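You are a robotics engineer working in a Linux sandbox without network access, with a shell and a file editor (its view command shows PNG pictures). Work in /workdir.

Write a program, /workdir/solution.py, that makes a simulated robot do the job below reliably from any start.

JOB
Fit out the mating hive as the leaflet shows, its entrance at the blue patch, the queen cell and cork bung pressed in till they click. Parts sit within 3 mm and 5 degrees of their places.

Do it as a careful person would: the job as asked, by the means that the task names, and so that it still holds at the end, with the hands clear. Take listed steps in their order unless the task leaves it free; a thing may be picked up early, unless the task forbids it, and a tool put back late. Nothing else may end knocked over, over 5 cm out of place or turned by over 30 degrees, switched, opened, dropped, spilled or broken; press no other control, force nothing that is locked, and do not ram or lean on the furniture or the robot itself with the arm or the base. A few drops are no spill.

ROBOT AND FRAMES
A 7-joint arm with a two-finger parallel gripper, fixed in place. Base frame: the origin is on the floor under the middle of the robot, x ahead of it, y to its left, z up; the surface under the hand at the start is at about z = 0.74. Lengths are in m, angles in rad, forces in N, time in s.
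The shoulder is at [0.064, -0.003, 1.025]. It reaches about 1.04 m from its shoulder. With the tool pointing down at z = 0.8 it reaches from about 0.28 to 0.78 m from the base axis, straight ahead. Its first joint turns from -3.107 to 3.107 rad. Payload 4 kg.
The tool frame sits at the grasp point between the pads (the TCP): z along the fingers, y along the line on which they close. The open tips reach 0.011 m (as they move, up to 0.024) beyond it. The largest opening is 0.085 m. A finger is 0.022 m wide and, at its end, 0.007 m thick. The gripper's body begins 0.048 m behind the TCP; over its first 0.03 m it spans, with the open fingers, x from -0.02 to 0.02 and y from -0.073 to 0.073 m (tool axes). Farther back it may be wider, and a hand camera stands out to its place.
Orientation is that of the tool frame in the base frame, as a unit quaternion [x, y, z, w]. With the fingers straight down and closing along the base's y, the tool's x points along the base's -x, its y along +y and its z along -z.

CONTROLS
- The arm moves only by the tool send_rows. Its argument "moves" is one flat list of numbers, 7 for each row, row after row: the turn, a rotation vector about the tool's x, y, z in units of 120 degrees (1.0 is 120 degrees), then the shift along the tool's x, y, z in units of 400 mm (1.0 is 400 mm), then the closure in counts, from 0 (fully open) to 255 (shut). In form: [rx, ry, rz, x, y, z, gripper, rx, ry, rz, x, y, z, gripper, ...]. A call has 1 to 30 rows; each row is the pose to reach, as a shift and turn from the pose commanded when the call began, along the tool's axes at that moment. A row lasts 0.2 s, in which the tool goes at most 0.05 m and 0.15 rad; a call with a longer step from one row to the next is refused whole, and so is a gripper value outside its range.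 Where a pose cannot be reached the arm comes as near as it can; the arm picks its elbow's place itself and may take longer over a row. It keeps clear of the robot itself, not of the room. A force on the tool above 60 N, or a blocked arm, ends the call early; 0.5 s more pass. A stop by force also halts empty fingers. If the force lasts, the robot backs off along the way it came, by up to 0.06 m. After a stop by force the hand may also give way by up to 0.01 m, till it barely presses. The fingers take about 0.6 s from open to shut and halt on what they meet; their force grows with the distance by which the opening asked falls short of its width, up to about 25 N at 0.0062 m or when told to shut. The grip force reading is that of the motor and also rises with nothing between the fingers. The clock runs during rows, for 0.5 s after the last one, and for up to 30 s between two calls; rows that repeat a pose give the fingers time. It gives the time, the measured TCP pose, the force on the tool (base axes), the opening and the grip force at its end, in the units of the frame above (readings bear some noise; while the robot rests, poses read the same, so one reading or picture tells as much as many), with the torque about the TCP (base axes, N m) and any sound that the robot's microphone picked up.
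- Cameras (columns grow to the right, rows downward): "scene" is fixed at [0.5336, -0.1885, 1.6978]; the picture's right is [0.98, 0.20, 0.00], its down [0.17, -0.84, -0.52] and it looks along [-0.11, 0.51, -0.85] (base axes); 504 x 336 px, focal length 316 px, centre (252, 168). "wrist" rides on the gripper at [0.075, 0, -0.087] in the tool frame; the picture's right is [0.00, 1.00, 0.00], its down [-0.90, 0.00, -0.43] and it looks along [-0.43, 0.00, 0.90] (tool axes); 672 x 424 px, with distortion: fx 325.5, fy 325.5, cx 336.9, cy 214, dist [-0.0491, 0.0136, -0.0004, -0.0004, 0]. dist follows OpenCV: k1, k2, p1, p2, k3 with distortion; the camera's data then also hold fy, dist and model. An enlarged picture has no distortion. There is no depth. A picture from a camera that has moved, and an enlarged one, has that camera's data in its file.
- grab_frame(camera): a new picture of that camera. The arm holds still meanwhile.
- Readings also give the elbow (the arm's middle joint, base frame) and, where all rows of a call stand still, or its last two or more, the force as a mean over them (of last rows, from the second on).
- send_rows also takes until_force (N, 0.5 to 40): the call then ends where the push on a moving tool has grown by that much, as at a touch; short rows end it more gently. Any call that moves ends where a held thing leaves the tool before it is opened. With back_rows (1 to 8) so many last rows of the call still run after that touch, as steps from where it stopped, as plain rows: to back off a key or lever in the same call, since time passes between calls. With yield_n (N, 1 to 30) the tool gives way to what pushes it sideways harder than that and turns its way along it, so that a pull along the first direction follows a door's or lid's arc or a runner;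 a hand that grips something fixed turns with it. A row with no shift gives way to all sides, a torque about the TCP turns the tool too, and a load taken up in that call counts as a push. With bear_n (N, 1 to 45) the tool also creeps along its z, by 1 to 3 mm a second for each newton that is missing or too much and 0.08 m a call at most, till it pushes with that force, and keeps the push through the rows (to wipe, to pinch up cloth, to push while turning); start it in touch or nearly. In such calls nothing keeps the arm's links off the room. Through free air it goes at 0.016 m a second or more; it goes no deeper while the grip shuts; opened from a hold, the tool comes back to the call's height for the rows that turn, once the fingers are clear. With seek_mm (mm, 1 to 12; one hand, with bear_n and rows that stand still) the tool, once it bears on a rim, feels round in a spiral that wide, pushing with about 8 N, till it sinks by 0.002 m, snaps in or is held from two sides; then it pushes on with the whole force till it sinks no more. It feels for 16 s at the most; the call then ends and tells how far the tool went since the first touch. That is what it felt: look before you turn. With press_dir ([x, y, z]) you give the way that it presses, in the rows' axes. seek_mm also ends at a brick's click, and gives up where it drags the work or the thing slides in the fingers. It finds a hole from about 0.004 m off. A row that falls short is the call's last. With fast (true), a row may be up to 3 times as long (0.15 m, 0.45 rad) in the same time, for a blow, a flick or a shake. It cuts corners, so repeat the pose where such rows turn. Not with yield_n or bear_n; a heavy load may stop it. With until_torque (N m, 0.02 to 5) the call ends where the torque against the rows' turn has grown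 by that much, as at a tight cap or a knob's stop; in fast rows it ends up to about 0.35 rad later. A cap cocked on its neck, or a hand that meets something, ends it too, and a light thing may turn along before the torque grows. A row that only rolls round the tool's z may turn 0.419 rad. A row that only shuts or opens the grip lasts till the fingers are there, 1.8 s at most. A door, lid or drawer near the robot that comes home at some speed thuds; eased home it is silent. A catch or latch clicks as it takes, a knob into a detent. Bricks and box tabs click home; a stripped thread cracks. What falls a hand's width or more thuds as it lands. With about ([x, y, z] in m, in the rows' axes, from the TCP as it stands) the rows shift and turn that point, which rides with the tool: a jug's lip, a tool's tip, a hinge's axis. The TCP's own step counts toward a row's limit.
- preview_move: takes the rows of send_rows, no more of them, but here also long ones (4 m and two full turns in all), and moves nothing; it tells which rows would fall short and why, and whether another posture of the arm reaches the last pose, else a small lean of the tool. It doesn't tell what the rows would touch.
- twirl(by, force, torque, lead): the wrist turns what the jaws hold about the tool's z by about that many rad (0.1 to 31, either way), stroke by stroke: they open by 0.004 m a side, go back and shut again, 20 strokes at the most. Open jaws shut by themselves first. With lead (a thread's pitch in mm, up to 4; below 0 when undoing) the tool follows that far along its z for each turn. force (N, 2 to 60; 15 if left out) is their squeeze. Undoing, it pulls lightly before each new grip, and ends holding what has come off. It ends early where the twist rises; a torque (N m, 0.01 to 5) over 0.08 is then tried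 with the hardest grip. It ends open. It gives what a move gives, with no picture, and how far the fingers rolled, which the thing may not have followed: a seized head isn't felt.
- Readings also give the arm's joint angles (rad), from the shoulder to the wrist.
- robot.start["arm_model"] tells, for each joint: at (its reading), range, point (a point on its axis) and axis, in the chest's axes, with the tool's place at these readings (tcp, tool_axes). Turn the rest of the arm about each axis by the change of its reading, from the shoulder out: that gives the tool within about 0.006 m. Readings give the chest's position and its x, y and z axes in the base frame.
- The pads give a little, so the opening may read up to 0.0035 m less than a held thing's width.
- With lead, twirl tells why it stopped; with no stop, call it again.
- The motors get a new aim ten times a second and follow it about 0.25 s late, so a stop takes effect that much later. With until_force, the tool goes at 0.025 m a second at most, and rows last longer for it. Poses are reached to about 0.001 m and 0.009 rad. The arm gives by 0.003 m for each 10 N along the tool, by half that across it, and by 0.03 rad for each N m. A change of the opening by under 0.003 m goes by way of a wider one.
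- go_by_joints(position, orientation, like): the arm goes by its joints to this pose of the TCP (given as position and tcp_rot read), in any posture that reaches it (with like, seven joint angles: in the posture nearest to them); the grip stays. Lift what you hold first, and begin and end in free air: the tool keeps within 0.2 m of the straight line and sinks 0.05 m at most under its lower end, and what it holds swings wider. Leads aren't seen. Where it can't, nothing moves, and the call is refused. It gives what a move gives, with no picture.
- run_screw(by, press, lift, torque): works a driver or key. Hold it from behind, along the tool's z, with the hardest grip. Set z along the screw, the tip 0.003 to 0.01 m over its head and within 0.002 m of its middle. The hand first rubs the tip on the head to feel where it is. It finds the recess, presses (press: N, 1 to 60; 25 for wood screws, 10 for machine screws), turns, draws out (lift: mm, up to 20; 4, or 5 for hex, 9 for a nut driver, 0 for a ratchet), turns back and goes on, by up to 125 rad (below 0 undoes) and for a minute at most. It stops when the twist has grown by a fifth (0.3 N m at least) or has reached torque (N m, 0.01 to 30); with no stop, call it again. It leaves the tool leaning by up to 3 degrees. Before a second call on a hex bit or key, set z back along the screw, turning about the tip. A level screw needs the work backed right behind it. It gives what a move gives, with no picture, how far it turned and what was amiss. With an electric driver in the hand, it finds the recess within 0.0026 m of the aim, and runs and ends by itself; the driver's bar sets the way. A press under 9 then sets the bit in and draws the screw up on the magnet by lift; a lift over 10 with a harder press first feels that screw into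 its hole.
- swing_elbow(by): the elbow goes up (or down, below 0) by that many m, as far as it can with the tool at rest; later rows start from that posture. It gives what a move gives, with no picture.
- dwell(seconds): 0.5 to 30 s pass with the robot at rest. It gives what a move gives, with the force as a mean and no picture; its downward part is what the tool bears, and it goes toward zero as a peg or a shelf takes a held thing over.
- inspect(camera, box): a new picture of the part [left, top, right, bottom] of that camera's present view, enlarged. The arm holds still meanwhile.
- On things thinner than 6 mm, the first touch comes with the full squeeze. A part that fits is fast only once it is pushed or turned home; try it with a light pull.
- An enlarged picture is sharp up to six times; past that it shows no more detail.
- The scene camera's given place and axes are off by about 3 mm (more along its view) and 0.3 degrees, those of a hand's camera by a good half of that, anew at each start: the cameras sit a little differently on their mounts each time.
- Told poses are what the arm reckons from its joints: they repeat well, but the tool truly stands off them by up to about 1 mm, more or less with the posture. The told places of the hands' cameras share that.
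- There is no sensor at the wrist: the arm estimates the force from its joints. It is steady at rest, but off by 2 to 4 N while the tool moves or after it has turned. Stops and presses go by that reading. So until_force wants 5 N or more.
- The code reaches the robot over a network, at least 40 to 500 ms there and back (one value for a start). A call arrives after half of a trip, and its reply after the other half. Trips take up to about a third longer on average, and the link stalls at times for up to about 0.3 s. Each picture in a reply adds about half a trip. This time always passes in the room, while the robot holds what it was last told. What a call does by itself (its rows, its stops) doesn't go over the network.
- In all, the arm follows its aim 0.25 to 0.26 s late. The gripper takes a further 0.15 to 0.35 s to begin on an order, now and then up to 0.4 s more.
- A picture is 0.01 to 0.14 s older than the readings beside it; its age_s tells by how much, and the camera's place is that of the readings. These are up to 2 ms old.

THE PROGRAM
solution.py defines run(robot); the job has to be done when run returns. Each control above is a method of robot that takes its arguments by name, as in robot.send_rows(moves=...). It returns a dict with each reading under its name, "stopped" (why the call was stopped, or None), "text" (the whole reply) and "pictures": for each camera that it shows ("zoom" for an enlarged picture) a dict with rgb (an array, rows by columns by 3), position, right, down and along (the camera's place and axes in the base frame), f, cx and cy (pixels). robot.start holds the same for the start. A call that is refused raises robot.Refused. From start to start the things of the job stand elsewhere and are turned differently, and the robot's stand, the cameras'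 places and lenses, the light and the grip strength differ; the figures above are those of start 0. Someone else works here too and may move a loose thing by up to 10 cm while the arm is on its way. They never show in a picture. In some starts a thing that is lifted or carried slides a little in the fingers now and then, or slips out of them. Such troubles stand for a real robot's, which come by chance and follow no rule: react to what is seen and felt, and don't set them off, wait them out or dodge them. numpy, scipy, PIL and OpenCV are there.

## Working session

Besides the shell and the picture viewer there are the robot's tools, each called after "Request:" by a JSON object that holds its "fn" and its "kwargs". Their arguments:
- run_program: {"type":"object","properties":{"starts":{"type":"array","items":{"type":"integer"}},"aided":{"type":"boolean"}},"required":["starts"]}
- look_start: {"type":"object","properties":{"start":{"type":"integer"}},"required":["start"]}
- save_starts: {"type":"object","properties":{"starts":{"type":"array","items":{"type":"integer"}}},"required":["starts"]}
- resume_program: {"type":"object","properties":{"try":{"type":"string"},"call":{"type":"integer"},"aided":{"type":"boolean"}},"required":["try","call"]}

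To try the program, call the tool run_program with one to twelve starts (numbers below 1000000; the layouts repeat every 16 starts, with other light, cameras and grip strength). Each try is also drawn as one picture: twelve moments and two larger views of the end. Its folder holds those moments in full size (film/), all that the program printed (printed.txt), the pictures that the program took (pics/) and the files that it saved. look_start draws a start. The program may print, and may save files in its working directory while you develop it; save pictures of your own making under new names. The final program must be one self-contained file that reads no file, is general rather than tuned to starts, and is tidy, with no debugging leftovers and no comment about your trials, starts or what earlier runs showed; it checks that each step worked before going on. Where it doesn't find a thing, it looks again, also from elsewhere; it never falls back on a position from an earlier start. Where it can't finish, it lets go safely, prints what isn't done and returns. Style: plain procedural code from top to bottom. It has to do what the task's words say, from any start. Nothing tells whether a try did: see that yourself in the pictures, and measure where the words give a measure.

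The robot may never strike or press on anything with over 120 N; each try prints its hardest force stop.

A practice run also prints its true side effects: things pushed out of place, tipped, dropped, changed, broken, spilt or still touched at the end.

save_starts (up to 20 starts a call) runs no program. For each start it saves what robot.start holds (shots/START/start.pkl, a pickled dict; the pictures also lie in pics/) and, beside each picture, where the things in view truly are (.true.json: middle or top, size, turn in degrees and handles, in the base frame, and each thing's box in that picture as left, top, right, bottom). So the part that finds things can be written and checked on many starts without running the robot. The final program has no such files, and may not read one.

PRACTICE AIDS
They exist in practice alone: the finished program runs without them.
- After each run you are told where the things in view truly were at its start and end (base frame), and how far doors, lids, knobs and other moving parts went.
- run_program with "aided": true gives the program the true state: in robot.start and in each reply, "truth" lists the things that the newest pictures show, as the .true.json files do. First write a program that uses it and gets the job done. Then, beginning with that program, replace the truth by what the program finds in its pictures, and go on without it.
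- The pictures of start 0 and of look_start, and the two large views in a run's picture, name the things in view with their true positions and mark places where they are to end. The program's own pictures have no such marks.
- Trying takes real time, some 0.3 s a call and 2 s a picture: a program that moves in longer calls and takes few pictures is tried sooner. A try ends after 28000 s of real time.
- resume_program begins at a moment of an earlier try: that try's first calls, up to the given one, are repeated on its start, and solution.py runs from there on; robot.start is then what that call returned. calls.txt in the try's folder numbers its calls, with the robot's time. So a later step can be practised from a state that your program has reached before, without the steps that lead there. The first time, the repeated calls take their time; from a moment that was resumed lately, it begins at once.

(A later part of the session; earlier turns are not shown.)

```bash
cd /workdir && cat dev/p1.py
```

```text
"""Fit out the mating hive as its leaflet shows.

Every part has a small model (solids and edges).  The models are searched for
and fitted in the hand camera's pictures: on the table before a part is picked
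up, in the fingers before it is put in, and in the hive afterwards.

Lengths are in mm and angles in degrees.  A pose is a 4 x 4 matrix.  A part's
own frame lies in the middle of its foot.  The hive's frame lies on the floor
board under the middle of the body, x toward the feeder, -y toward the entrance.
"""
import cv2
import numpy as np
from scipy.ndimage import gaussian_filter1d
from scipy.optimize import least_squares
from scipy.spatial import ConvexHull, KDTree
from scipy.spatial.transform import Rotation

# What is known about the robot and the things while the program runs.
state = {}


# ---------------------------------------------------------------- poses

def shift(x=0.0, y=0.0, z=0.0):
    pose = np.eye(4)
    pose[:3, 3] = x, y, z
    return pose


def turn(x=0.0, y=0.0, z=0.0):
    pose = np.eye(4)
    pose[:3, :3] = cv2.Rodrigues(np.radians([x, y, z]).astype(float))[0]
    return pose


def inverse(pose):
    return np.linalg.inv(pose)


def apply(pose, points):
    return np.asarray(points, float) @ pose[:3, :3].T + pose[:3, 3]


def rotation_of(pose):
    return Rotation.from_matrix(pose[:3, :3]).as_rotvec(degrees=True)


def length(vectors):
    return np.linalg.norm(vectors, axis=-1)


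def unit(vectors):
    return np.asarray(vectors, float) / (length(vectors)[..., None] + 1e-12)


def heading(vector):
    return float(np.degrees(np.arctan2(vector[1], vector[0])))


def angle_between(a, b):
    return float(np.degrees(np.arccos(np.clip(unit(a) @ unit(b), -1, 1))))


def wrap(angle):
    return (angle + 180.0) % 360.0 - 180.0


def sin(angle):
    return np.sin(np.radians(angle))


def cos(angle):
    return np.cos(np.radians(angle))


def blend(a, b, share):
    pose = a @ turn(*(rotation_of(inverse(a) @ b) * share))
    pose[:3, 3] += (b[:3, 3] - a[:3, 3]) * share
    return pose


UP = np.array([0.0, 0.0, 1.0])
DOWN = turn(x=180)
TABLE = 740.0
FLOOR_HEIGHT = 30.0
SHEET = shift(0, -26.8, 134) @ turn(x=62)  # the printed face in the leaflet's frame


# ---------------------------------------------------------------- shapes

def rectangle(x0, x1, y0, y1, z):
    return np.array([(x0, y0, z), (x1, y0, z), (x1, y1, z), (x0, y1, z)], float)


def centred(half_x, half_y, z, x=0.0, y=0.0):
    return rectangle(x - half_x, x + half_x, y - half_y, y + half_y, z)


def circle(radius, z, x=0.0, count=32):
    angles = np.linspace(0, 360, count, endpoint=False)
    return np.stack([x + radius * cos(angles), radius * sin(angles), np.full(count, z)], 1)


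def outline(*rings):
    return [(a, b) for ring in rings for a, b in zip(ring, np.roll(ring, -1, 0))]


def rim_of(half_x, half_y, z):
    """Ten points on each side of a rectangle."""
    return np.concatenate([np.linspace(a, b, 12)[1:-1] for a, b in outline(centred(half_x, half_y, z))])


def cage(low, high):
    return outline(low, high) + list(zip(low, high))


def solid(*rings):
    """A convex solid: its corners and the planes of its faces."""
    corners = np.concatenate(rings)
    planes = np.unique(ConvexHull(corners).equations.round(5), axis=0)
    return {"corners": corners, "planes": planes}


def depth_in(piece, points):
    """How deep the points lie in a solid; below 0 outside it."""
    return -(points @ piece["planes"][:, :3].T + piece["planes"][:, 3]).max(1)


def box(x0, x1, y0, y1, z0, z1):
    return solid(rectangle(x0, x1, y0, y1, z0), rectangle(x0, x1, y0, y1, z1))


def drum(radius, z0, z1, at=(0, 0, 0)):
    return solid(circle(radius, z0, count=16) + at, circle(radius, z1, count=16) + at)


def dotted(edges, spacing):
    """Points along edges, with the edges' directions."""
    points, ways = [np.zeros((0, 3))], [np.zeros((0, 3))]
    for a, b in np.array(edges, float).reshape(-1, 2, 3):
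        count = max(1, int(length(b - a) / spacing))
        points.append(a + (b - a) * (np.arange(count)[:, None] + 0.5) / count)
        ways.append(np.tile(unit(b - a), (count, 1)))
    return np.concatenate(points), np.concatenate(ways)


def model(solids, edges=(), spacing=2.5, barrels=(), details=(), plain=False):
    """Barrels (radius, z0, z1) are round sides, whose outline depends on the eye.  Details show only from near.
    A plain thing has one colour all over, so the edges within its silhouette are faint."""
    corners = np.concatenate([piece["corners"] for piece in solids])
    low, high = corners.min(0), corners.max(0)
    filling = np.random.default_rng(0).uniform(low, high, (1500, 3))
    inside = np.any([depth_in(piece, filling) > 0 for piece in solids], 0)
    return {"solids": solids, "dots": dotted(edges, spacing), "near dots": dotted([*edges, *details], spacing),
            "spacing": spacing, "barrels": barrels, "plain": plain, "corners": corners, "low": low, "high": high,
            "middle": (low + high) / 2, "size": length(high - low), "filling": filling[inside][:200],
            "dense filling": filling[inside]}


def floor_model():
    cleats = [box(x - 4, x + 4, -40, 40, 0, 10) for x in (-135, 135)]
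    cleats += [box(x - 18, x + 18, y - 4, y + 4, 0, 10) for x in (-102, 102) for y in (-73, 73)]
    edges = outline(rectangle(-141, 141, -113, 79, 0), rectangle(-75, 5, -111, -86, 0), centred(51.1, 36.1, 0, x=-35))
    board = [box(-141, 141, -113, 79, -30, -6), box(-141, -86, -113, 79, -9, 0), box(16, 141, -113, 79, -9, 0),
             box(-141, 141, -113, -36, -9, 0), box(-141, 141, 36, 79, -9, 0)]
    return model(board + cleats, edges)


def grille_model():
    slots = [centred(1.87, 4.2, 4.4, x=5.92 * (i - 7.5), y=10.1 * (j - 2.5)) for i in range(16) for j in range(6)]
    return model([box(-50, 50, -35, 35, 0, 4), box(-20, 20, -4, 4, 3, 17)],
                 outline(centred(50, 35, 4)) + outline(centred(18, 4, 16))[::2], details=outline(*slots[::5]))


def body_model():
    solids = [box(-130, -119, -68, 68, 0, 100), box(119, 130, -68, 68, 0, 100)]
    edges = cage(centred(130, 68, 0), centred(130, 68, 100)) + outline(centred(119, 62, 100))
    spacers = [(x - 6.8, x + 6.8) for x in (-82.5, -49.5, -16.5, 16.5)] + [(-118, -108.7), (42.7, 54.3), (59.7, 118)]
    for side in (-1, 1):
        solids += [box(-130, 130, 62 * side, 68 * side, 0, 100), box(-130, 130, 56 * side, 68 * side, 0, 88)]
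        edges += [((-119, 56 * side, z), (119, 56 * side, z)) for z in (0, 88)]
        for x0, x1 in spacers:
            solids.append(box(x0, x1, 56 * side, 63 * side, 87, 97))
            edges += outline(rectangle(x0, x1, 56 * side, 62 * side, 96.5))[0:2]
            edges += [((x0, 56 * side, 96.5), (x0, 62 * side, 96.5))]
            edges += [((x, 56 * side, 88), (x, 56 * side, 96.5)) for x in (x0, x1)]
        for x0 in (50.3, 59.7):
            solids.append(box(x0, x0 + 4, 51 * side, 57 * side, 0, 86))
            edges += [((x, 51 * side, 0), (x, 51 * side, 83)) for x in (x0, x0 + 4)]
        solids.append(box(-35 + 22.7 * side, -35 + 28 * side, -78, -67, 0, 25))
        solids.append(box(-35 + 17 * side, -35 + 28 * side, -78, -75, 0, 25))
        edges += outline(rectangle(-35 + 17 * side, -35 + 28 * side, -78, -75, 25))
        edges += [((119 * side, -56, 0), (119 * side, 56, 0))]
    return model(solids, edges, spacing=2.8)


def slab_model(half_x, half_y, height, bevel, spacing, notch=()):
    """An upright block with bevels round its top and its foot."""
    foot, top = centred(half_x - bevel, half_y - bevel, 0), centred(half_x - bevel, half_y - bevel, height)
    low, high = centred(half_x, half_y, bevel), centred(half_x, half_y, height - bevel)
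    cuts = [((x0, y, z0), (x1, y, z1)) for y in (-half_y, half_y) for (x0, z0), (x1, z1) in zip(notch, notch[1:])]
    return model([solid(foot, low, high, top)], cage(low, high) + cuts, spacing, details=outline(top, foot), plain=not notch)


def tub_model():
    solids = [box(-25, 25, -53, 53, 0, 4)]
    for side in (-1, 1):
        solids += [box(22 * side, 25 * side, -53, 53, 0, 92), box(-25, 25, 50 * side, 53 * side, 0, 92)]
    return model(solids, cage(centred(25, 53, 0), centred(25, 53, 92)) + cage(centred(22, 50, 4), centred(22, 50, 92)))


def frame_model():
    edges = cage(centred(9, 61, 70.6), centred(9, 61, 79.4)) + cage(centred(6, 50, 0), centred(6, 50, 70))
    edges += [((x, y, 6), (x, y, 70)) for x in (-6, 6) for y in (-42, 42)] + [((x, -42, 6), (x, 42, 6)) for x in (-6, 6)]
    return model([box(-9, 9, -61, 61, 70.4, 79.6), box(-6, 6, -50, 50, 0, 80)], edges, spacing=2.0, plain=True)


def crown_model():
    edges = outline(centred(135, 73, 12), centred(10, 30, 26, x=10), circle(7.35, 12, x=-49.5), circle(13.2, 12, x=91))
    return model([box(-135, 135, -73, 73, 0, 12), box(0, 20, -30, 30, 10, 26)], edges)


def roof_model():
    edges = cage(centred(143, 81, 0), centred(143, 81, 42)) + outline(centred(60, 10, 42), centred(60, 10, 58))
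    return model([box(-143, 143, -81, 81, 0, 42), box(-60, 60, -10, 10, 40, 58)], edges)


def bung_model():
    return model([drum(17, 6, 19), drum(16, 8, 20), drum(12.5, 0, 8)],
                 outline(circle(17, 19), circle(17, 6), circle(11.5, 0)),
                 spacing=1.5, barrels=[(17, 6, 19)], details=outline(circle(16, 20)))


def cell_model():
    edges = outline(circle(12, 37), circle(12, 24), circle(7, 18, count=16),
                    circle(5, 16, count=16), circle(3, 0, count=12))
    return model([drum(12, 24, 37), drum(11, 26, 38), drum(7, 18, 28), drum(5, 5, 20), drum(3, 0, 7)], edges,
                 spacing=1.1, barrels=[(12, 24, 37), (7, 18, 24), (5, 5, 16)], details=outline(circle(11, 38)))


def leaflet_model():
    return model([solid(centred(210, 96.5, 0), apply(SHEET, centred(210, 148.5, 0)))],
                 outline(apply(SHEET, centred(210, 148.5, 0))), spacing=8)


def block_model():
    """The block that is meant to hold the queen cell."""
    return model([box(-16, 16, -16, 16, 0, 25.5)], outline(centred(16, 16, 27), centred(7.5, 7.5, 27)), spacing=2.0)


def pads_model():
    """The pads of the wide open fingers, in the tool's frame."""
    edges = []
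    for side in (-1, 1):
        edges += [((x, y * side, -26), (x, y * side, 6)) for x, y in ((11, 44.19), (11, 49.31), (-11, 42.64))]
        edges += [((-x, 42.64 * side, z), (x, 42.64 * side, z)) for x, z in ((6, 11), (10, -26.5))]
        edges += [((11, 44.5 * side, -26.5), (11, 49 * side, -26.5))]
    return model([box(-11, 11, 42.64 * side, 49.31 * side, -26.5, 11) for side in (-1, 1)], edges, spacing=1.0)


MODELS = {"floor": floor_model(), "grille": grille_model(), "body": body_model(),
          "gate": slab_model(22, 3, 52, 1, 1.0, ((-5, 0), (-5, 6), (5, 6), (5, 0))),
          "excluder": slab_model(2, 54.5, 96, 0.7, 2.0),
          "tub": tub_model(), "fondant": slab_model(18, 45, 80, 2.7, 2.0), "frame": frame_model(),
          "crown": crown_model(), "bung": bung_model(), "cell": cell_model(), "roof": roof_model(),
          "leaflet": leaflet_model(), "block": block_model(), "pads": pads_model(),
          "rack": model([box(-25, 25, -68, 68, -8, 0), box(-11, 11, -58, 58, -2, 20)]),
          "gatehead": model([box(-22, 22, -3, 3, 19, 52)], cage(centred(22, 3, 20), centred(22, 3, 51.3))[4:], 1.0),
          "stand": model([box(-27, 27, -8, 8, -5, 19)]),
          "robot": model([drum(62, 0, 400), box(-200, 130, -160, 160, -50, 10), drum(25, 0, 1000, (-120, 150, 0))])}


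# How the frames and the excluder stand in their rack.
RACK = {**{f"frame {k + 1}": shift(40 * k - 80) for k in range(5)}, "excluder": shift(124.7) @ turn(y=3)}
MODELS["combs"] = model([solid(apply(pose, piece["corners"])) for name, pose in RACK.items()
                         for piece in MODELS[name.split()[0]]["solids"]],
                        outline(*(centred(9, 61, 80, x=40 * k - 80) for k in range(5)), centred(2, 54.5, 96, x=129.7)))

# Ranges of hue, saturation and brightness.
COLOURS = {"floor": ((12, 37), (0.3, 0.82), (0.2, 2)), "grille": ((0, 360), (0, 0.4), (0, 0.42)),
           "body": ((29, 56), (0.42, 1), (0.15, 2)), "gate": ((200, 240), (0.28, 1), (0.15, 2)),
           "excluder": ((10, 35), (0.42, 1), (0.15, 2)), "tub": ((0, 360), (0, 0.29), (0.29, 2)),
           "fondant": ((-50, 36), (0, 0.47), (0.42, 2)), "frame": ((26, 54), (0.16, 0.9), (0.2, 2)),
           "crown": ((26, 53), (0.17, 0.66), (0.25, 2)), "bung": ((24, 43), (0.3, 0.73), (0.22, 2)),
           "cell": ((75, 155), (0.3, 1), (0.08, 2)), "roof": ((72, 158), (0.18, 0.6), (0.15, 2)),
           "combs": ((20, 54), (0.17, 0.9), (0.2, 2)), "block": ((12, 34), (0.4, 1), (0.08, 2))}
COLOURS["gatehead"] = COLOURS["gate"]
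FLOOR_RGB = np.array([152, 101, 65])


def kind_of(name):
    return name.split()[0]


def model_of(name):
    return MODELS[kind_of(name)]


def corners_of(name, pose):
    return apply(pose, model_of(name)["corners"])


def middle_of(name, pose):
    return apply(pose, model_of(name)["middle"])


def resting(name, attitude, height):
    """The pose in which a thing with that attitude rests at a height, with its middle over the origin."""
    x, y, _ = middle_of(name, attitude)
    return shift(-x, -y, height - corners_of(name, attitude)[:, 2].min()) @ attitude


def tip_reach(opening):
    """How far the finger tips stand beyond the TCP."""
    return -32.6 + np.sqrt(57.15 ** 2 - (opening / 2 - 4.9) ** 2)


def hand_model(opening):
    """The gripper with camera and wrist in the tool's frame; 'skin' are points on it."""
    opening = int(round(opening))
    hands = state.setdefault("hands", {})
    if opening not in hands:
        pad, tip = opening / 2, tip_reach(opening)
        swing = 33 - np.degrees(np.arcsin((pad - 5.2) / 57.3))
        knuckle, knuckle_z = 30.6 + 31.8 * cos(swing), -83.5 + 31.8 * sin(swing)
        pieces = [(circle(30, -62, count=12) * (0.7, 1.3, 1), circle(40, -85, count=12), 12),
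                  (centred(20, 20, -48), centred(20, 38, -70), 10),
                  (circle(40, -85, count=12), circle(48, -150, count=12), 20),
                  (circle(48, -150, count=12), circle(55, -350, count=12), 30),
                  (rectangle(58, 94, -22, 22, -78), rectangle(58, 106, -22, 22, -120), 12),
                  (rectangle(40, 76, -47, 47, -125), rectangle(40, 76, -47, 47, -170), 20),
                  (rectangle(-60, -35, -25, 25, -87), rectangle(-60, -35, -25, 25, -135), 14)]
        for side in (-1, 1):
            for half, (a0, a1, za), (b0, b1, zb), spacing in (
                    (11, (pad, pad + 7, tip), (pad, pad + 7, tip - 38), 3),
                    (7, (pad + 6, pad + 11.5, tip - 6), (pad + 6, pad + 14, tip - 11), 3),
                    (7, (pad + 6, pad + 14, tip - 11), (pad + 6, pad + 15, tip - 38), 5),
                    (14, (pad + 2, pad + 16, tip - 36), (pad + 2, pad + 33, tip - 56), 7),
                    (19.5, (pad + 2, pad + 14, tip - 39), (7, 19, -77), 7),
                    (14, (pad + 18, pad + 32, tip - 50), (knuckle - 7, knuckle + 6.5, knuckle_z + 2), 7),
                    (14, (35, knuckle + 6.5, knuckle_z + 2), (35, knuckle + 5, knuckle_z - 7), 9)):
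                pieces.append((rectangle(-half, half, a0 * side, a1 * side, za),
                               rectangle(-half, half, b0 * side, b1 * side, zb), spacing))
        hands[opening] = model([solid(a, b) for a, b, _ in pieces])
        hands[opening]["fingers"] = model(hands[opening]["solids"][7:])
        hands[opening]["skin"] = np.concatenate(
            [hands[opening]["corners"]] + [dotted(cage(a, b), spacing)[0] for a, b, spacing in pieces])
    return hands[opening]


def skin_of(name):
    """Points on the box round a part."""
    (x0, y0, z0), (x1, y1, z1) = model_of(name)["low"], model_of(name)["high"]
    low, high = rectangle(x0, x1, y0, y1, z0), rectangle(x0, x1, y0, y1, z1)
    ribs = [((x, y0, z0), (x, y1, z0)) for x in np.arange(x0, x1, 25)]
    return np.concatenate([low, high, dotted(cage(low, high) + ribs, 10)[0]])


def clearance(points, skip=(), enough=25.0):
    """The least distance from the points to the known things, up to enough."""
    least = enough
    for name, pose in state["places"].items():
        if name in skip:
            continue
        shape = model_of(name)
        local = apply(inverse(pose), points)
        local = local[((local > shape["low"] - least) & (local < shape["high"] + least)).all(1)]
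        for piece in shape["solids"] if len(local) else ():
            least = min(least, -depth_in(piece, local).max())
    return least


def depth_in_things(points, skip=()):
    """How deep each point lies in the table or in a known thing of a kind not skipped; below 0 outside them all."""
    return np.max([TABLE - points[:, 2]] + [depth_in(piece, apply(inverse(pose), points))
                                            for name, pose in state["places"].items() if kind_of(name) not in skip
                                            for piece in model_of(name)["solids"]], 0)


def hidden(eye, points, screens):
    """Which points lie behind one of the screens, given as (model, pose, growth)."""
    behind = np.zeros(len(points), bool)
    for shape, pose, growth in screens:
        back = inverse(pose)
        local, origin = apply(back, points), apply(back, eye)
        ways = origin - local + 1e-9
        near, far = (shape["low"] - 2 - local) / ways, (shape["high"] + 2 - local) / ways
        chosen = np.flatnonzero(np.maximum(np.minimum(near, far).max(1), 0) < np.maximum(near, far).min(1))
        for piece in shape["solids"] if len(chosen) else ():
            normals, offsets = piece["planes"][:, :3], piece["planes"][:, 3] - growth
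            rate = ways[chosen] @ normals.T + 1e-12
            crossing = -(local[chosen] @ normals.T + offsets) / rate
            enters = np.where(rate < 0, crossing, 0).max(1).clip(0)
            leaves = np.where(rate > 0, crossing, 1).min(1).clip(None, 1)
            behind[chosen[enters < leaves]] = True
    return behind
```

```bash
cd /workdir && cat dev/p3.py; cat tmp/ed.py; cat tmp/acc.py; cat tmp/push.py
```

```text
# ---------------------------------------------------------------- moving the arm

SHOULDER = np.array([60.0, 0.0, 1025.0])
UPPER_ARM, FOREARM, HAND = 421.0, 314.5, 309.5
MAST_BEARING = 102  # farther round, the forearm meets the mast on the robot's stand


def take_readings(reply):
    tool = shift(*(np.array(reply["position"]) * 1000))
    tool[:3, :3] = Rotation.from_quat(reply["tcp_rot"]).as_matrix()
    state.update(tool=tool, opening=reply["opening"] * 1000, joints=reply["joint angles"],
                 force=np.array(reply["wrist_force"]), reply=reply)
    if any(line.startswith("heard") and ("snap" in line or "click" in line) for line in reply["text"].splitlines()):
        state["clicked"] = True


def order(control, **arguments):
    """Use one of the robot's controls.  Gives why it was refused or stopped early, or None."""
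    try:
        take_readings(getattr(state["robot"], control)(**arguments))
    except state["robot"].Refused:
        return "refused"
    return state["reply"]["stopped"]


def posture(pose, reserve=7):
    """Joint angles for a pose with the elbow up, or None if it leaves the arm less than that reserve of bend."""
    wrist = pose[:3, 3] - HAND * pose[:3, 2] - SHOULDER
    span = length(wrist)
    if not 243 + reserve < span < 733 - reserve or length(wrist[:2]) < 150 or heading(wrist) > MAST_BEARING - reserve:
        return None
    rise = 90 - angle_between(wrist, UP)
    shoulder = 90 - rise - np.degrees(np.arccos((UPPER_ARM ** 2 + span ** 2 - FOREARM ** 2) / (2 * UPPER_ARM * span)))
    elbow = np.degrees(np.arccos((span ** 2 - UPPER_ARM ** 2 - FOREARM ** 2) / (2 * UPPER_ARM * FOREARM)))
    local = turn(y=-shoulder - elbow) @ turn(z=-heading(wrist)) @ pose
    twist, bend = -heading(local[:3, 2]), angle_between(local[:3, 2], UP)
    if bend > 120 - reserve:
        return None
    if abs(twist) > 105:
        twist, bend = wrap(twist + 180), -bend
    roll = wrap(180 + twist - heading((turn(y=-bend) @ turn(z=twist) @ local)[:3, 0]))
    return np.array([heading(wrist), shoulder, 0, elbow, twist, bend, roll - twist])


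def polar(pose):
    """A pose as bearing, radius, height, roll, and lean across and along the radius."""
    spoke = pose[:3, 3] - SHOULDER
    local = turn(z=-heading(spoke)) @ pose
    lean = unit(np.cross(-UP, local[:3, 2])) * angle_between(-UP, local[:3, 2])
    roll = heading((turn(*-lean) @ local)[:3, 0])
    return np.array([heading(spoke), length(spoke[:2]), pose[2, 3], roll, lean[0], lean[1]])


def from_polar(values):
    bearing, radius, height, roll, lean_x, lean_y = values
    return (shift(*SHOULDER[:2]) @ turn(z=bearing) @ shift(radius, 0, height)
            @ turn(lean_x, lean_y) @ turn(z=roll) @ DOWN)


def send(poses, **options):
    """Send the tool through the poses.  Gives why it stopped early, or None."""
    for first in range(0, len(poses), 30):
        batch, moves = poses[first:first + 30], []
        for pose in batch:
            step = inverse(state["aim"]) @ pose
            moves += [*(rotation_of(step) / 120), *(step[:3, 3] / 400), state["closure"]]
        stopped = order("send_rows", moves=[float(value) for value in moves], **options)
        if stopped:
            line = [blend(a, b, share) for a, b in zip([state["aim"]] + batch, batch) for share in np.linspace(0, 1, 60)]
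            nearest = min(line, key=lambda pose: pose_gap(pose, state["tool"]))
            state["aim"] = nearest if pose_gap(nearest, state["tool"]) < 3 else state["tool"]
            return stopped
        state["aim"] = batch[-1]
    return None


def pose_gap(a, b):
    """How far apart two poses are; a degree counts as 2 mm."""
    return float(np.hypot(length(a[:3, 3] - b[:3, 3]), 2 * length(rotation_of(inverse(a) @ b))))


def paced(path, stride):
    """Rows along a path that start and end gently."""
    cost = np.cumsum([0] + [max(length(a[:3, 3] - b[:3, 3]) / stride, length(rotation_of(inverse(a) @ b)) / 7.5, 1e-6)
                            for a, b in zip(path, path[1:])])
    count = 1
    while True:
        speeds = np.minimum(np.minimum(np.arange(count) + 1, count - np.arange(count)) / 3, 1)
        if speeds.sum() >= cost[-1]:
            break
        count += 1
    marks = np.interp(np.cumsum(speeds) / speeds.sum() * cost[-1], cost, np.arange(len(path)))
    legs = np.minimum(marks.astype(int), len(path) - 2)
    return [blend(path[leg], path[leg + 1], mark - leg) for leg, mark in zip(legs, marks)]


def move(pose, stride=25.0, rest=0, **options):
    """Go straight to a pose."""
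    return send(paced([state["aim"], pose], stride) + [pose] * rest, **options)


def feel(pose, force=7.0, stride=4.0):
    """Go slowly toward a pose till something pushes back."""
    count = int(np.ceil(pose_gap(state["aim"], pose) / stride + 1e-6))
    return send([blend(state["aim"], pose, (k + 1) / count) for k in range(count)], until_force=force)


def grip(opening):
    state["closure"] = float(np.clip(255 * (1 - opening / 85), 0, 255))
    send([state["aim"]] * 2)


def moving_skin():
    """Points on the hand and on what it holds, in the tool's frame."""
    skin = hand_model(max(state["opening"], 85 * (1 - state["closure"] / 255)))["skin"][::3]
    if state["held"]:
        name, in_hand = state["held"]
        skin = np.concatenate([skin, apply(in_hand, skin_of(name))])
    return skin


def free_air(points, margin):
    return points[:, 2].min() >= TABLE + min(margin, 15) and clearance(points, enough=margin) >= margin


def passable(pose, skin, margin):
    """Whether the hand may pass through a pose; less is asked close to where it is now."""
    near = pose_gap(pose, state["aim"]) < 30
    return (near or posture(pose, 2) is not None) and free_air(apply(pose, skin), margin - 3 * near)


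def route(goal):
    """A free way to the goal, as two paths: up and round the robot with the hand fairly upright, and down."""
    start, end, skin = polar(state["aim"]), polar(goal), moving_skin()
    roll = np.degrees(state["joints"][4] + state["joints"][6])
    start[3] = roll + wrap(start[3] - roll)
    if abs(start[3] + wrap(end[3] - start[3])) < 195:
        end[3] = start[3] + wrap(end[3] - start[3])
    detours = sorted((lift + cost, lift, radius) for lift in (0, 20, 45, 70, 100, 140, 190, 250)
                     for radius, cost in ((900, 0), (600, 10), (500, 75), (420, 150)))
    for margin in (15, 8, 3) if state["held"] else (30, 15, 8, 3):
        for _, lift, radius in detours:
            corners = np.array([start, start, start, end, end, end])
            corners[1:5, 2] = max(start[2], end[2]) + lift
            corners[2:4, 1] = corners[2:4, 1].clip(None, radius)
            if length((start - end)[[0, 4, 5]]) > 15:
                corners[2:4, 4:] *= 16 / np.maximum(length(corners[2:4, 4:]), 16)[:, None]
            for k in (1, 4):
                while posture(from_polar(corners[k])) is None and corners[k, 2] > corners[0 if k == 1 else 5, 2]:
                    corners[k, 2] -= 10
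            legs = []
            for a, b in zip(corners, corners[1:]):
                count = int((np.abs(b - a) / (2.5, 20, 20, 6, 5, 5)).max()) + 2
                legs.append([from_polar(values) for values in np.linspace(a, b, count)])
                if 1 < len(legs) < 5 and not all(passable(pose, skin, margin) for pose in legs[-1]):
                    break
            else:
                return [sum(legs[:4], []), legs[4]]
    return None


def go_by_joints(pose):
    """Let the arm find a fresh posture with the elbow up."""
    stopped = order("go_by_joints", position=(pose[:3, 3] / 1000).tolist(),
                    orientation=Rotation.from_matrix(pose[:3, :3]).as_quat().tolist(),
                    like=np.radians(posture(pose)).clip(-2.9, 2.9).tolist())
    state["aim"] = state["tool"] if stopped else pose
    return not stopped


def unwind():
    """Rise well above all things, and let the arm find a fresh posture there with the elbow up."""
    bearing, _, _, roll, _, _ = polar(state["aim"])
    bearing, height = min(bearing, 75), 1180 if state["held"] else 1130
    send(paced(sum(route(from_polar((bearing, 430, height, roll, 0, 0))) or [[state["aim"]] * 2], []), 30.0))
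    dbg('UNWIND', np.degrees(state["joints"]).round())
    state["aim"] = state["tool"]
    for radius, rise, lean in ((430, 0, 0), (480, 25, -10), (520, 50, -30), (540, 70, -45), (400, 10, 0)):
        if state["tool"][2, 3] < height - 50 or go_by_joints(from_polar((bearing, radius, height + rise, 0, 0, lean))):
            break


def travel(goal, opening=None):
    """Go to a pose through free air, and tell whether the tool got there."""
    if opening is not None:
        state["closure"] = 255 * (1 - opening / 85)
    stride = 30.0 if state["held"] else 45.0
    for attempt in range(4):
        joints = np.abs(np.degrees(state["joints"]))
        straight = pose_gap(shift(z=goal[2, 3] - state["aim"][2, 3]) @ state["aim"], goal) < 12
        if attempt == 2 or attempt < 2 and not straight and (joints[4] > 125 or joints[2] > 60):
            unwind()
            straight = False
        paths = [[state["aim"], goal]] if straight else route(goal)
        if paths is None:
            return False
        for path in paths if pose_gap(paths[0][-1], goal) > 5 else [sum(paths, [])]:
            if send(paced(path, stride) + path[-1:] * 2):
                return False
            if pose_gap(state["tool"], path[-1]) > 8:
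                break
        if abs(np.degrees(state["joints"][2])) > 25 and abs(np.degrees(state["joints"][6])) < 135:
            order("swing_elbow", by=0.4)
            dbg('  elbow', np.degrees(state["joints"]).round(), brief(inverse(goal) @ state["tool"]))
        if pose_gap(state["tool"], goal) < 2:
            return True
        state["aim"] = state["tool"]
    return False


def viewpoint(target, distance, direction=UP, aim=10.0):
    """A tool pose from which the camera sees the target from about the given direction."""
    inward = unit(np.r_[SHOULDER[:2] - target[:2], 0])
    roll_now, choices = polar(state["aim"])[3], []
    for slant in (0, 0.15, -0.15, 0.3, -0.3, 0.5, 0.8):
        ray = -unit(unit(direction) + slant * inward)
        lean = turn(*(unit(np.cross(-UP, ray)) * angle_between(-UP, ray)))
        for roll in range(-120, 121, 15):
            camera = shift(*(target - distance * ray)) @ lean @ turn(z=heading(-inward) + roll - 90) @ DOWN @ turn(x=-aim)
            pose = camera @ inverse(state["mount"])
            if posture(pose) is not None:
                choices.append((200 * abs(slant) + 0.1 * abs(roll - roll_now) + angle_between(pose[:3, 2], -UP), pose))
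    for _, pose in sorted(choices, key=lambda choice: choice[0]):
        if clearance(apply(pose, hand_model(85)["skin"][::3])) > 20:
            return pose
    return None


def sub(f,a,b,n=1):
    f='/workdir/dev/%s.py'%f;s=open(f).read()
    assert s.count(a)==n,(f,s.count(a),a)
    open(f,'w').write(s.replace(a,b))
def func(f,name,new):
    import re
    f='/workdir/dev/%s.py'%f;s=open(f).read()
    m=re.search(r'^def %s\(.*?\n\n\n'%name,s,re.S|re.M);assert m,name
    open(f,'w').write(s[:m.start()]+(new.strip('\n')+'\n\n\n' if new.strip() else '')+s[m.end():])
"""acc.py PATTERNS: true end errors of finished runs (hive frame), against nominal and against the body"""
exec(open('/workdir/dev/off.py').read())
import collections
try: C=pickle.load(open('tmp/acc.pkl','rb'))
except Exception: C={}
runs=[r for p in sys.argv[1:] for r in sorted(glob.glob('runs/%s_*'%p)) if os.path.exists(r+'/log.pkl') and 'fitted out' in open(r+'/printed.txt').read()]
for run in runs:
    if run in C: continue
    D=load(run);L=D['log'];h=next(e for e in L if 'grille' in e['places'])['places']['floor']
    W=turn(z=round(heading(h[:3,0])/45)*45+90);q=(inverse(W)@h)[:3,3];h=W@shift(round((q[0]-5)/25)*25+5,round((q[1]-30)/25)*25+30,770)@turn(z=-90)
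    P={'floor':h};R={'est':(inverse(h)@D['places']['floor'])[:3,3],'est0':(inverse(h)@next(e for e in L if 'grille' in e['places'])['places']['floor'])[:3,3]}
    for n,(b,p,_) in SEATS.items():
        P[n]=P[b]@p;m=middle_of(n,P[n])
        for e in L[::-1]:
            ts=[t for t in e['truth'] or [] if TN.get(t['name'])==kind_of(n) and length(np.array(t['centre'])*1000-m)<16]
            if ts: R[n]=(np.array(ts[0]['centre'])*1000-m)@h[:3,:3];break
    C[run]=R
pickle.dump(C,open('tmp/acc.pkl','wb'))
S=collections.defaultdict(list)
for run in runs:
    for n,d in C[run].items(): S[kind_of(n)].append((d,d-C[run]['body'],d-C[run]['crown'],run[5:].replace('start','')))
np.set_printoptions(precision=1)
for k,v in S.items():
    a,b,c=(np.array([x[i] for x in v]) for i in range(3))
    print('%-8s n%3d mean'%(k,len(a)),a.mean(0),'sd',a.std(0)[:2],'max',abs(a).max(0),'>2.5: %d >3: %d'%((length(a)>2.5).sum(),(length(a)>3).sum()),'| vs body max',abs(b).max(0)[:2],'>2.5: %d >3: %d'%((length(b)>2.5).sum(),(length(b)>3).sum()),*(['| vs crown',abs(c).max(0)[:2]] if k=='roof' else []),[x[3] for x in v if length(x[0])>2.9 or length(x[1])>2.9])
"""push.py PATTERNS: mean true body offset, and error of my estimate of it, after each step"""
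exec(open('/workdir/dev/off.py').read())
import collections
S=collections.defaultdict(list)
for run in [r for p in sys.argv[1:] for r in sorted(glob.glob('runs/%s_*'%p)) if os.path.exists(r+'/log.pkl') and 'fitted out' in open(r+'/printed.txt').read()]:
    D=load(run);L=D['log'];h=next(e for e in L if 'grille' in e['places'])['places']['floor']
    W=turn(z=round(heading(h[:3,0])/45)*45+90);q=(inverse(W)@h)[:3,3];h=W@shift(round((q[0]-5)/25)*25+5,round((q[1]-30)/25)*25+30,770)@turn(z=-90)
    R={}
    for e in L:
        tb=[t for t in e['truth'] or [] if t['name']=='hive body']
        if tb and 'body' in e['places'] and len(e['done'])>0:
            d=(np.array(tb[0]['centre'])*1000-middle_of('body',h))@h[:3,:3]
            if length(d)<5: R[list(SEATS)[len(e['done'])]]=np.r_[d[:2],(inverse(h)@e['places']['body'])[:2,3]-d[:2]]
    for k,v in R.items(): S[k].append(v)
for k in SEATS:
    if S[k]: a=np.array(S[k]);print('%-9s'%k,len(a),'true',a[:,:2].mean(0),a[:,:2].std(0),'est err',a[:,2:].mean(0),a[:,2:].std(0))
```

```bash
cd /workdir && cat dev/p2.py
```

```text
# ---------------------------------------------------------------- pictures

MOUNT = shift(75, 0, -87) @ turn(y=-25.5) @ turn(z=90)


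def view_of(picture):
    """A picture without distortion, with the pose that its camera is told to have."""
    rgb, focal = np.ascontiguousarray(picture["rgb"]), picture["f"]
    centre = np.array([picture["cx"], picture["cy"]]) - 0.5
    if picture.get("dist") is not None:
        lens = np.array([[focal, 0, centre[0]], [0, focal, centre[1]], [0, 0, 1]])
        rgb = cv2.undistort(rgb, lens, np.array(picture["dist"], float))
    told = shift(*(np.array(picture["position"]) * 1000))
    told[:3, :3] = Rotation.from_matrix(np.array([picture["right"], picture["down"], picture["along"]]).T).as_matrix()
    smooth = cv2.GaussianBlur(rgb.astype(np.float32), (0, 0), 0.8)
    return {"rgb": smooth, "focal": focal, "centre": centre, "size": np.array(rgb.shape[1::-1]),
            "camera": told, "screens": []}


def project(view, points):
    local = apply(inverse(view["camera"]), points)
    depth = np.maximum(local[..., 2], 1.0)
    return local[..., :2] / depth[..., None] * view["focal"] + view["centre"], depth


def in_frame(view, pixels, border=4):
    return ((pixels > border) & (pixels < view["size"] - 1 - border)).all(-1)


def sample(image, pixels):
    pixels = pixels.astype(np.float32)
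    return cv2.remap(image, pixels[..., 0], pixels[..., 1], cv2.INTER_LINEAR, borderMode=cv2.BORDER_REPLICATE)


def enlarged(camera, lens, points, margin):
    """A new picture of a camera, enlarged round the given points if there are any."""
    size, half, middle = lens["size"], lens["size"] / 2, lens["size"] / 2
    if points is not None:
        pixels, depth = project(lens, points)
        spare = (margin * lens["focal"] / depth)[:, None]
        low, high = (pixels - spare).min(0).clip(0, size), (pixels + spare).max(0).clip(0, size)
        half = size / 2 * np.clip(((high - low) / size).max(), 0.22, 1.0)
        middle = np.clip((low + high) / 2, half, size - half)
    corners = [int(round(value)) for value in (*(middle - half), *(middle + half))]
    return view_of(state["robot"].inspect(camera=camera, box=corners)["pictures"]["zoom"])


def snap(points=None, margin=12.0):
    """A picture from the hand, once it is at rest."""
    order("dwell", seconds=0.5)
    view = enlarged("wrist", dict(state["lens"], camera=state["tool"] @ state["mount"]), points, margin)
    state["tool"][:3, :3] = (view["camera"] @ inverse(MOUNT))[:3, :3]
    view["tool"] = state["tool"]
    view["camera"] = view["tool"] @ state["mount"]
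    view["screens"] = [(hand_model(state["opening"])["fingers"], view["tool"], 1.0)]
    return view


def screens_for(name):
    return [(model_of(other), pose, -0.4) for other, pose in state["places"].items() if other != name]


def visible_dots(name, pose, view, screens):
    """The points on a thing's edges that the view shows, the edges' directions, and how clearly they should show."""
    shape, eye = model_of(name), view["camera"][:3, 3]
    local_eye = apply(inverse(pose), eye)
    points, ways = shape["near dots" if view["focal"] > 2 * length(local_eye - shape["middle"]) else "dots"]
    for radius, z0, z1 in shape["barrels"]:
        if length(local_eye[:2]) > 2 * radius:
            spread = np.degrees(np.arccos(radius / length(local_eye[:2])))
            sides = [[(radius * cos(a), radius * sin(a), z) for z in (z0, z1)]
                     for a in (heading(local_eye) - spread, heading(local_eye) + spread)]
            more = dotted(sides, shape["spacing"])
            points, ways = np.concatenate([points, more[0]]), np.concatenate([ways, more[1]])
    points, ways = apply(pose, points), ways @ pose[:3, :3].T
    keep = in_frame(view, project(view, points)[0]) & (length(np.cross(ways, unit(points - eye))) > 0.1)
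    points, ways = points[keep], ways[keep]
    keep = ~hidden(eye, points, [(shape, pose, -0.4)] + view["screens"] + screens)
    points, ways, weights = points[keep], ways[keep], np.ones(keep.sum())
    if shape["plain"]:
        aside = 0.5 * unit(np.cross(ways, points - eye))
        beyond = eye + 4 * (np.r_[points + aside, points - aside] - eye)
        left, right = hidden(eye, beyond, [(shape, pose, 0.0)]).reshape(2, -1)
        weights[left & right] = 0.35
        ways[right] *= -1
    return points, ways, weights


def edge_profiles(name, view, points, ways, weights, pivot, spread, reach):
    """Look for edges across each model edge, and tell how the pose moves it."""
    pixels, depth = project(view, points)
    step = project(view, points + 0.1 * ways)[0] - pixels
    along = unit(step)
    across = along[:, ::-1] * (1, -1)
    rays = (pixels - view["centre"]) / view["focal"]
    pull = np.c_[across, -(across * rays).sum(1)] * (view["focal"] / depth)[:, None] @ view["camera"][:3, :3].T
    twist = np.cross(points - pivot[:3, 3], pull) * np.pi / 180
    slopes = np.c_[pull @ pivot[:3, :3], twist @ pivot[:3, :3]] * spread
    half = int(np.clip(reach * np.percentile(length(slopes), 90) + 6, 6, 90))
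    offsets = np.arange(-half - 2, half + 3, dtype=float)
    lines = pixels[:, None] + across[:, None] * offsets[None, :, None]
    strip = sum(sample(view["rgb"], lines + along[:, None] * k) for k in (-3, -1.5, 0, 1.5, 3)) / 5
    rise = length(strip[:, 2:] - strip[:, :-2])
    left, here, right = rise[:, :-2], rise[:, 1:-1], rise[:, 2:]
    faint = 2.0 + 0.02 * strip[:, 2:-2].mean(2) + 1.2 * np.median(rise)
    strength = here ** 2 / (here ** 2 + faint ** 2) * ((here > left) & (here >= right)) * in_frame(view, lines[:, 2:-2], 2)
    if model_of(name)["plain"]:
        strength *= 0.35 + 0.65 * coloured(name, sample(view["rgb"], lines[:, 2:-2] + 3 * across[:, None]))
    exact = offsets[2:-2] + (0.5 * (left - right) / np.minimum(left - 2 * here + right, -1e-6)).clip(-0.5, 0.5)
    return {"slopes": slopes, "strength": strength, "exact": exact, "half": half,
            "scale": np.median(length(pull)), "share": weights * (length(step) * 10 / length(pull)).clip(0.3, 1)}


def balance(profiles):
    """Give more weight to the few edges that alone tell of some move, such as the ends of a thin part."""
    slopes = np.concatenate([found["slopes"] / found["scale"] for found in profiles])
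    shares = np.concatenate([found["share"] for found in profiles])
    doubt = np.linalg.inv(slopes.T * shares @ slopes + 5 * np.eye(6))
    usual = np.average((slopes @ doubt * slopes).sum(1), weights=shares)
    for found in profiles:
        slopes = found["slopes"] / found["scale"]
        found["share"] *= ((slopes @ doubt * slopes).sum(1) / usual).clip(0.3, 12)


def pull_to_edges(profiles, moves, home, blurs, trust):
    """Let trial moves of a pose slide to the nearest edges; gives moves, scores and the best one's firmness."""
    for blur in blurs:
        tables = []
        for found in profiles:
            sigma = max(0.7, blur * found["scale"])
            weight = gaussian_filter1d(found["strength"], sigma, axis=1, mode="constant")
            target = gaussian_filter1d(found["strength"] * found["exact"], sigma, axis=1, mode="constant")
            tables.append((sigma, weight * sigma * 2.507, target / (weight + 1e-9)))
        for _ in range(3):
            firmness = np.tile(np.eye(6), (len(moves), 1, 1))
            drift = np.tile(home, (len(moves), 1))
            matched = np.zeros(len(moves))
            for found, (sigma, weight, target) in zip(profiles, tables):
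                slopes, rows = found["slopes"], np.arange(len(found["slopes"]))
                columns = np.rint(moves @ slopes.T + found["half"]).astype(int).clip(0, 2 * found["half"])
                near = weight[rows, columns]
                matched += near.clip(0, 1) @ found["share"]
                near = near / (near + 0.3) * found["share"] * trust / sigma ** 2
                firmness += (near @ (slopes[:, :, None] * slopes[:, None]).reshape(-1, 36)).reshape(-1, 6, 6)
                drift += (near * target[rows, columns]) @ slopes
            moves = np.linalg.solve(firmness, drift[..., None])[..., 0]
    best = np.argmax(matched * trust * 3 - 0.5 * ((moves - home) ** 2).sum(1))
    return moves[best], matched[best] / sum(found["share"].sum() for found in profiles), firmness[best]


def fit(name, pose, views, spread, pivot=None, screens=None):
    """Fit a thing's edges to the views.

    spread is how far the pose may be off: along and about the axes of the pivot.
    Gives the pose, the share of its edges that were found, and its firmness.
    """
    spread = np.maximum(np.array(spread, float), 1e-3)
    shape = model_of(name)
    pivot = shift(*apply(pose, shape["middle"])) if pivot is None else pivot
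    screens = screens_for(name) if screens is None else screens
    trust = shape["spacing"] / 20
    widest = max(spread[:3].max(), np.radians(spread[3:].max()) * shape["size"] / 2)
    starts = np.random.default_rng(0).normal(size=(80, 6)) * np.linspace(0, 1.6, 80)[:, None] ** 0.5
    total, support, firmness = np.zeros(6), 0.0, np.eye(6)
    for moves, reach, first_blur in ((starts, 3.0, 0.3 * widest), (0.15 * starts[::4], 0.6, 0.05 * widest),
                                     (starts[:1], 0.1, 0.0)):
        dots = [(view, *visible_dots(name, pose, view, screens)) for view in views]
        profiles = [edge_profiles(name, *seen, pivot, spread, reach) for seen in dots if len(seen[1]) > 5]
        if not profiles:
            return pose, 0.0, firmness
        if shape["plain"]:
            balance(profiles)
        blurs = [first_blur * 0.6 ** k for k in range(8) if first_blur * 0.6 ** k > 0.3] + [0.25]
        move, support, firmness = pull_to_edges(profiles, moves, -total, blurs, trust)
        total = total + move
        moved = pivot @ shift(*(move * spread)[:3]) @ turn(*(move * spread)[3:])
        pose, pivot = moved @ inverse(pivot) @ pose, moved
    return pose, support, firmness / np.outer(spread, spread)


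def solve_mount(views, hive):
    """The camera's true place on the hand and the hive's pose, from views of the pads and the floor board."""
    on_hand = [dict(view, camera=MOUNT, screens=[]) for view in views]
    pose, _, firmness = fit("pads", np.eye(4), on_hand, (2, 2, 3, 0.4, 0.4, 0.4), screens=[])
    sightings = [("pads", np.eye(4), inverse(MOUNT) @ pose, np.linalg.inv(firmness))]
    for view in views:
        pose, support, firmness = fit("floor", hive, [view], (5, 5, 5, 1, 1, 1))
        if support > 0.5:
            doubt = np.linalg.inv(firmness) + np.diag([0.25, 0.25, 0.3, 0.15, 0.15, 0.05]) ** 2
            sightings.append(("floor", view["tool"], inverse(view["camera"]) @ pose, doubt))

    def poses(values):
        return MOUNT @ shift(*values[:3]) @ turn(*values[3:6]), shift(*values[6:9]) @ turn(z=values[9])

    def misfit(values):
        mount, floor = poses(values)
        errors = [values[:6] / (2, 2, 3, 0.15, 0.15, 0.15)]
        for name, tool, seen, doubt in sightings:
            middle = shift(*MODELS[name]["middle"])
            found, wanted = tool @ mount @ seen @ middle, floor @ middle if name == "floor" else middle
            error = np.r_[found[:3, 3] - wanted[:3, 3], rotation_of(found @ inverse(wanted))]
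            errors.append(np.linalg.solve(np.linalg.cholesky(doubt), error))
        return np.concatenate(errors)

    first = np.r_[np.zeros(6), hive[:3, 3], heading(hive[:3, 0])]
    return poses(least_squares(misfit, first, loss="soft_l1", f_scale=2).x)
```

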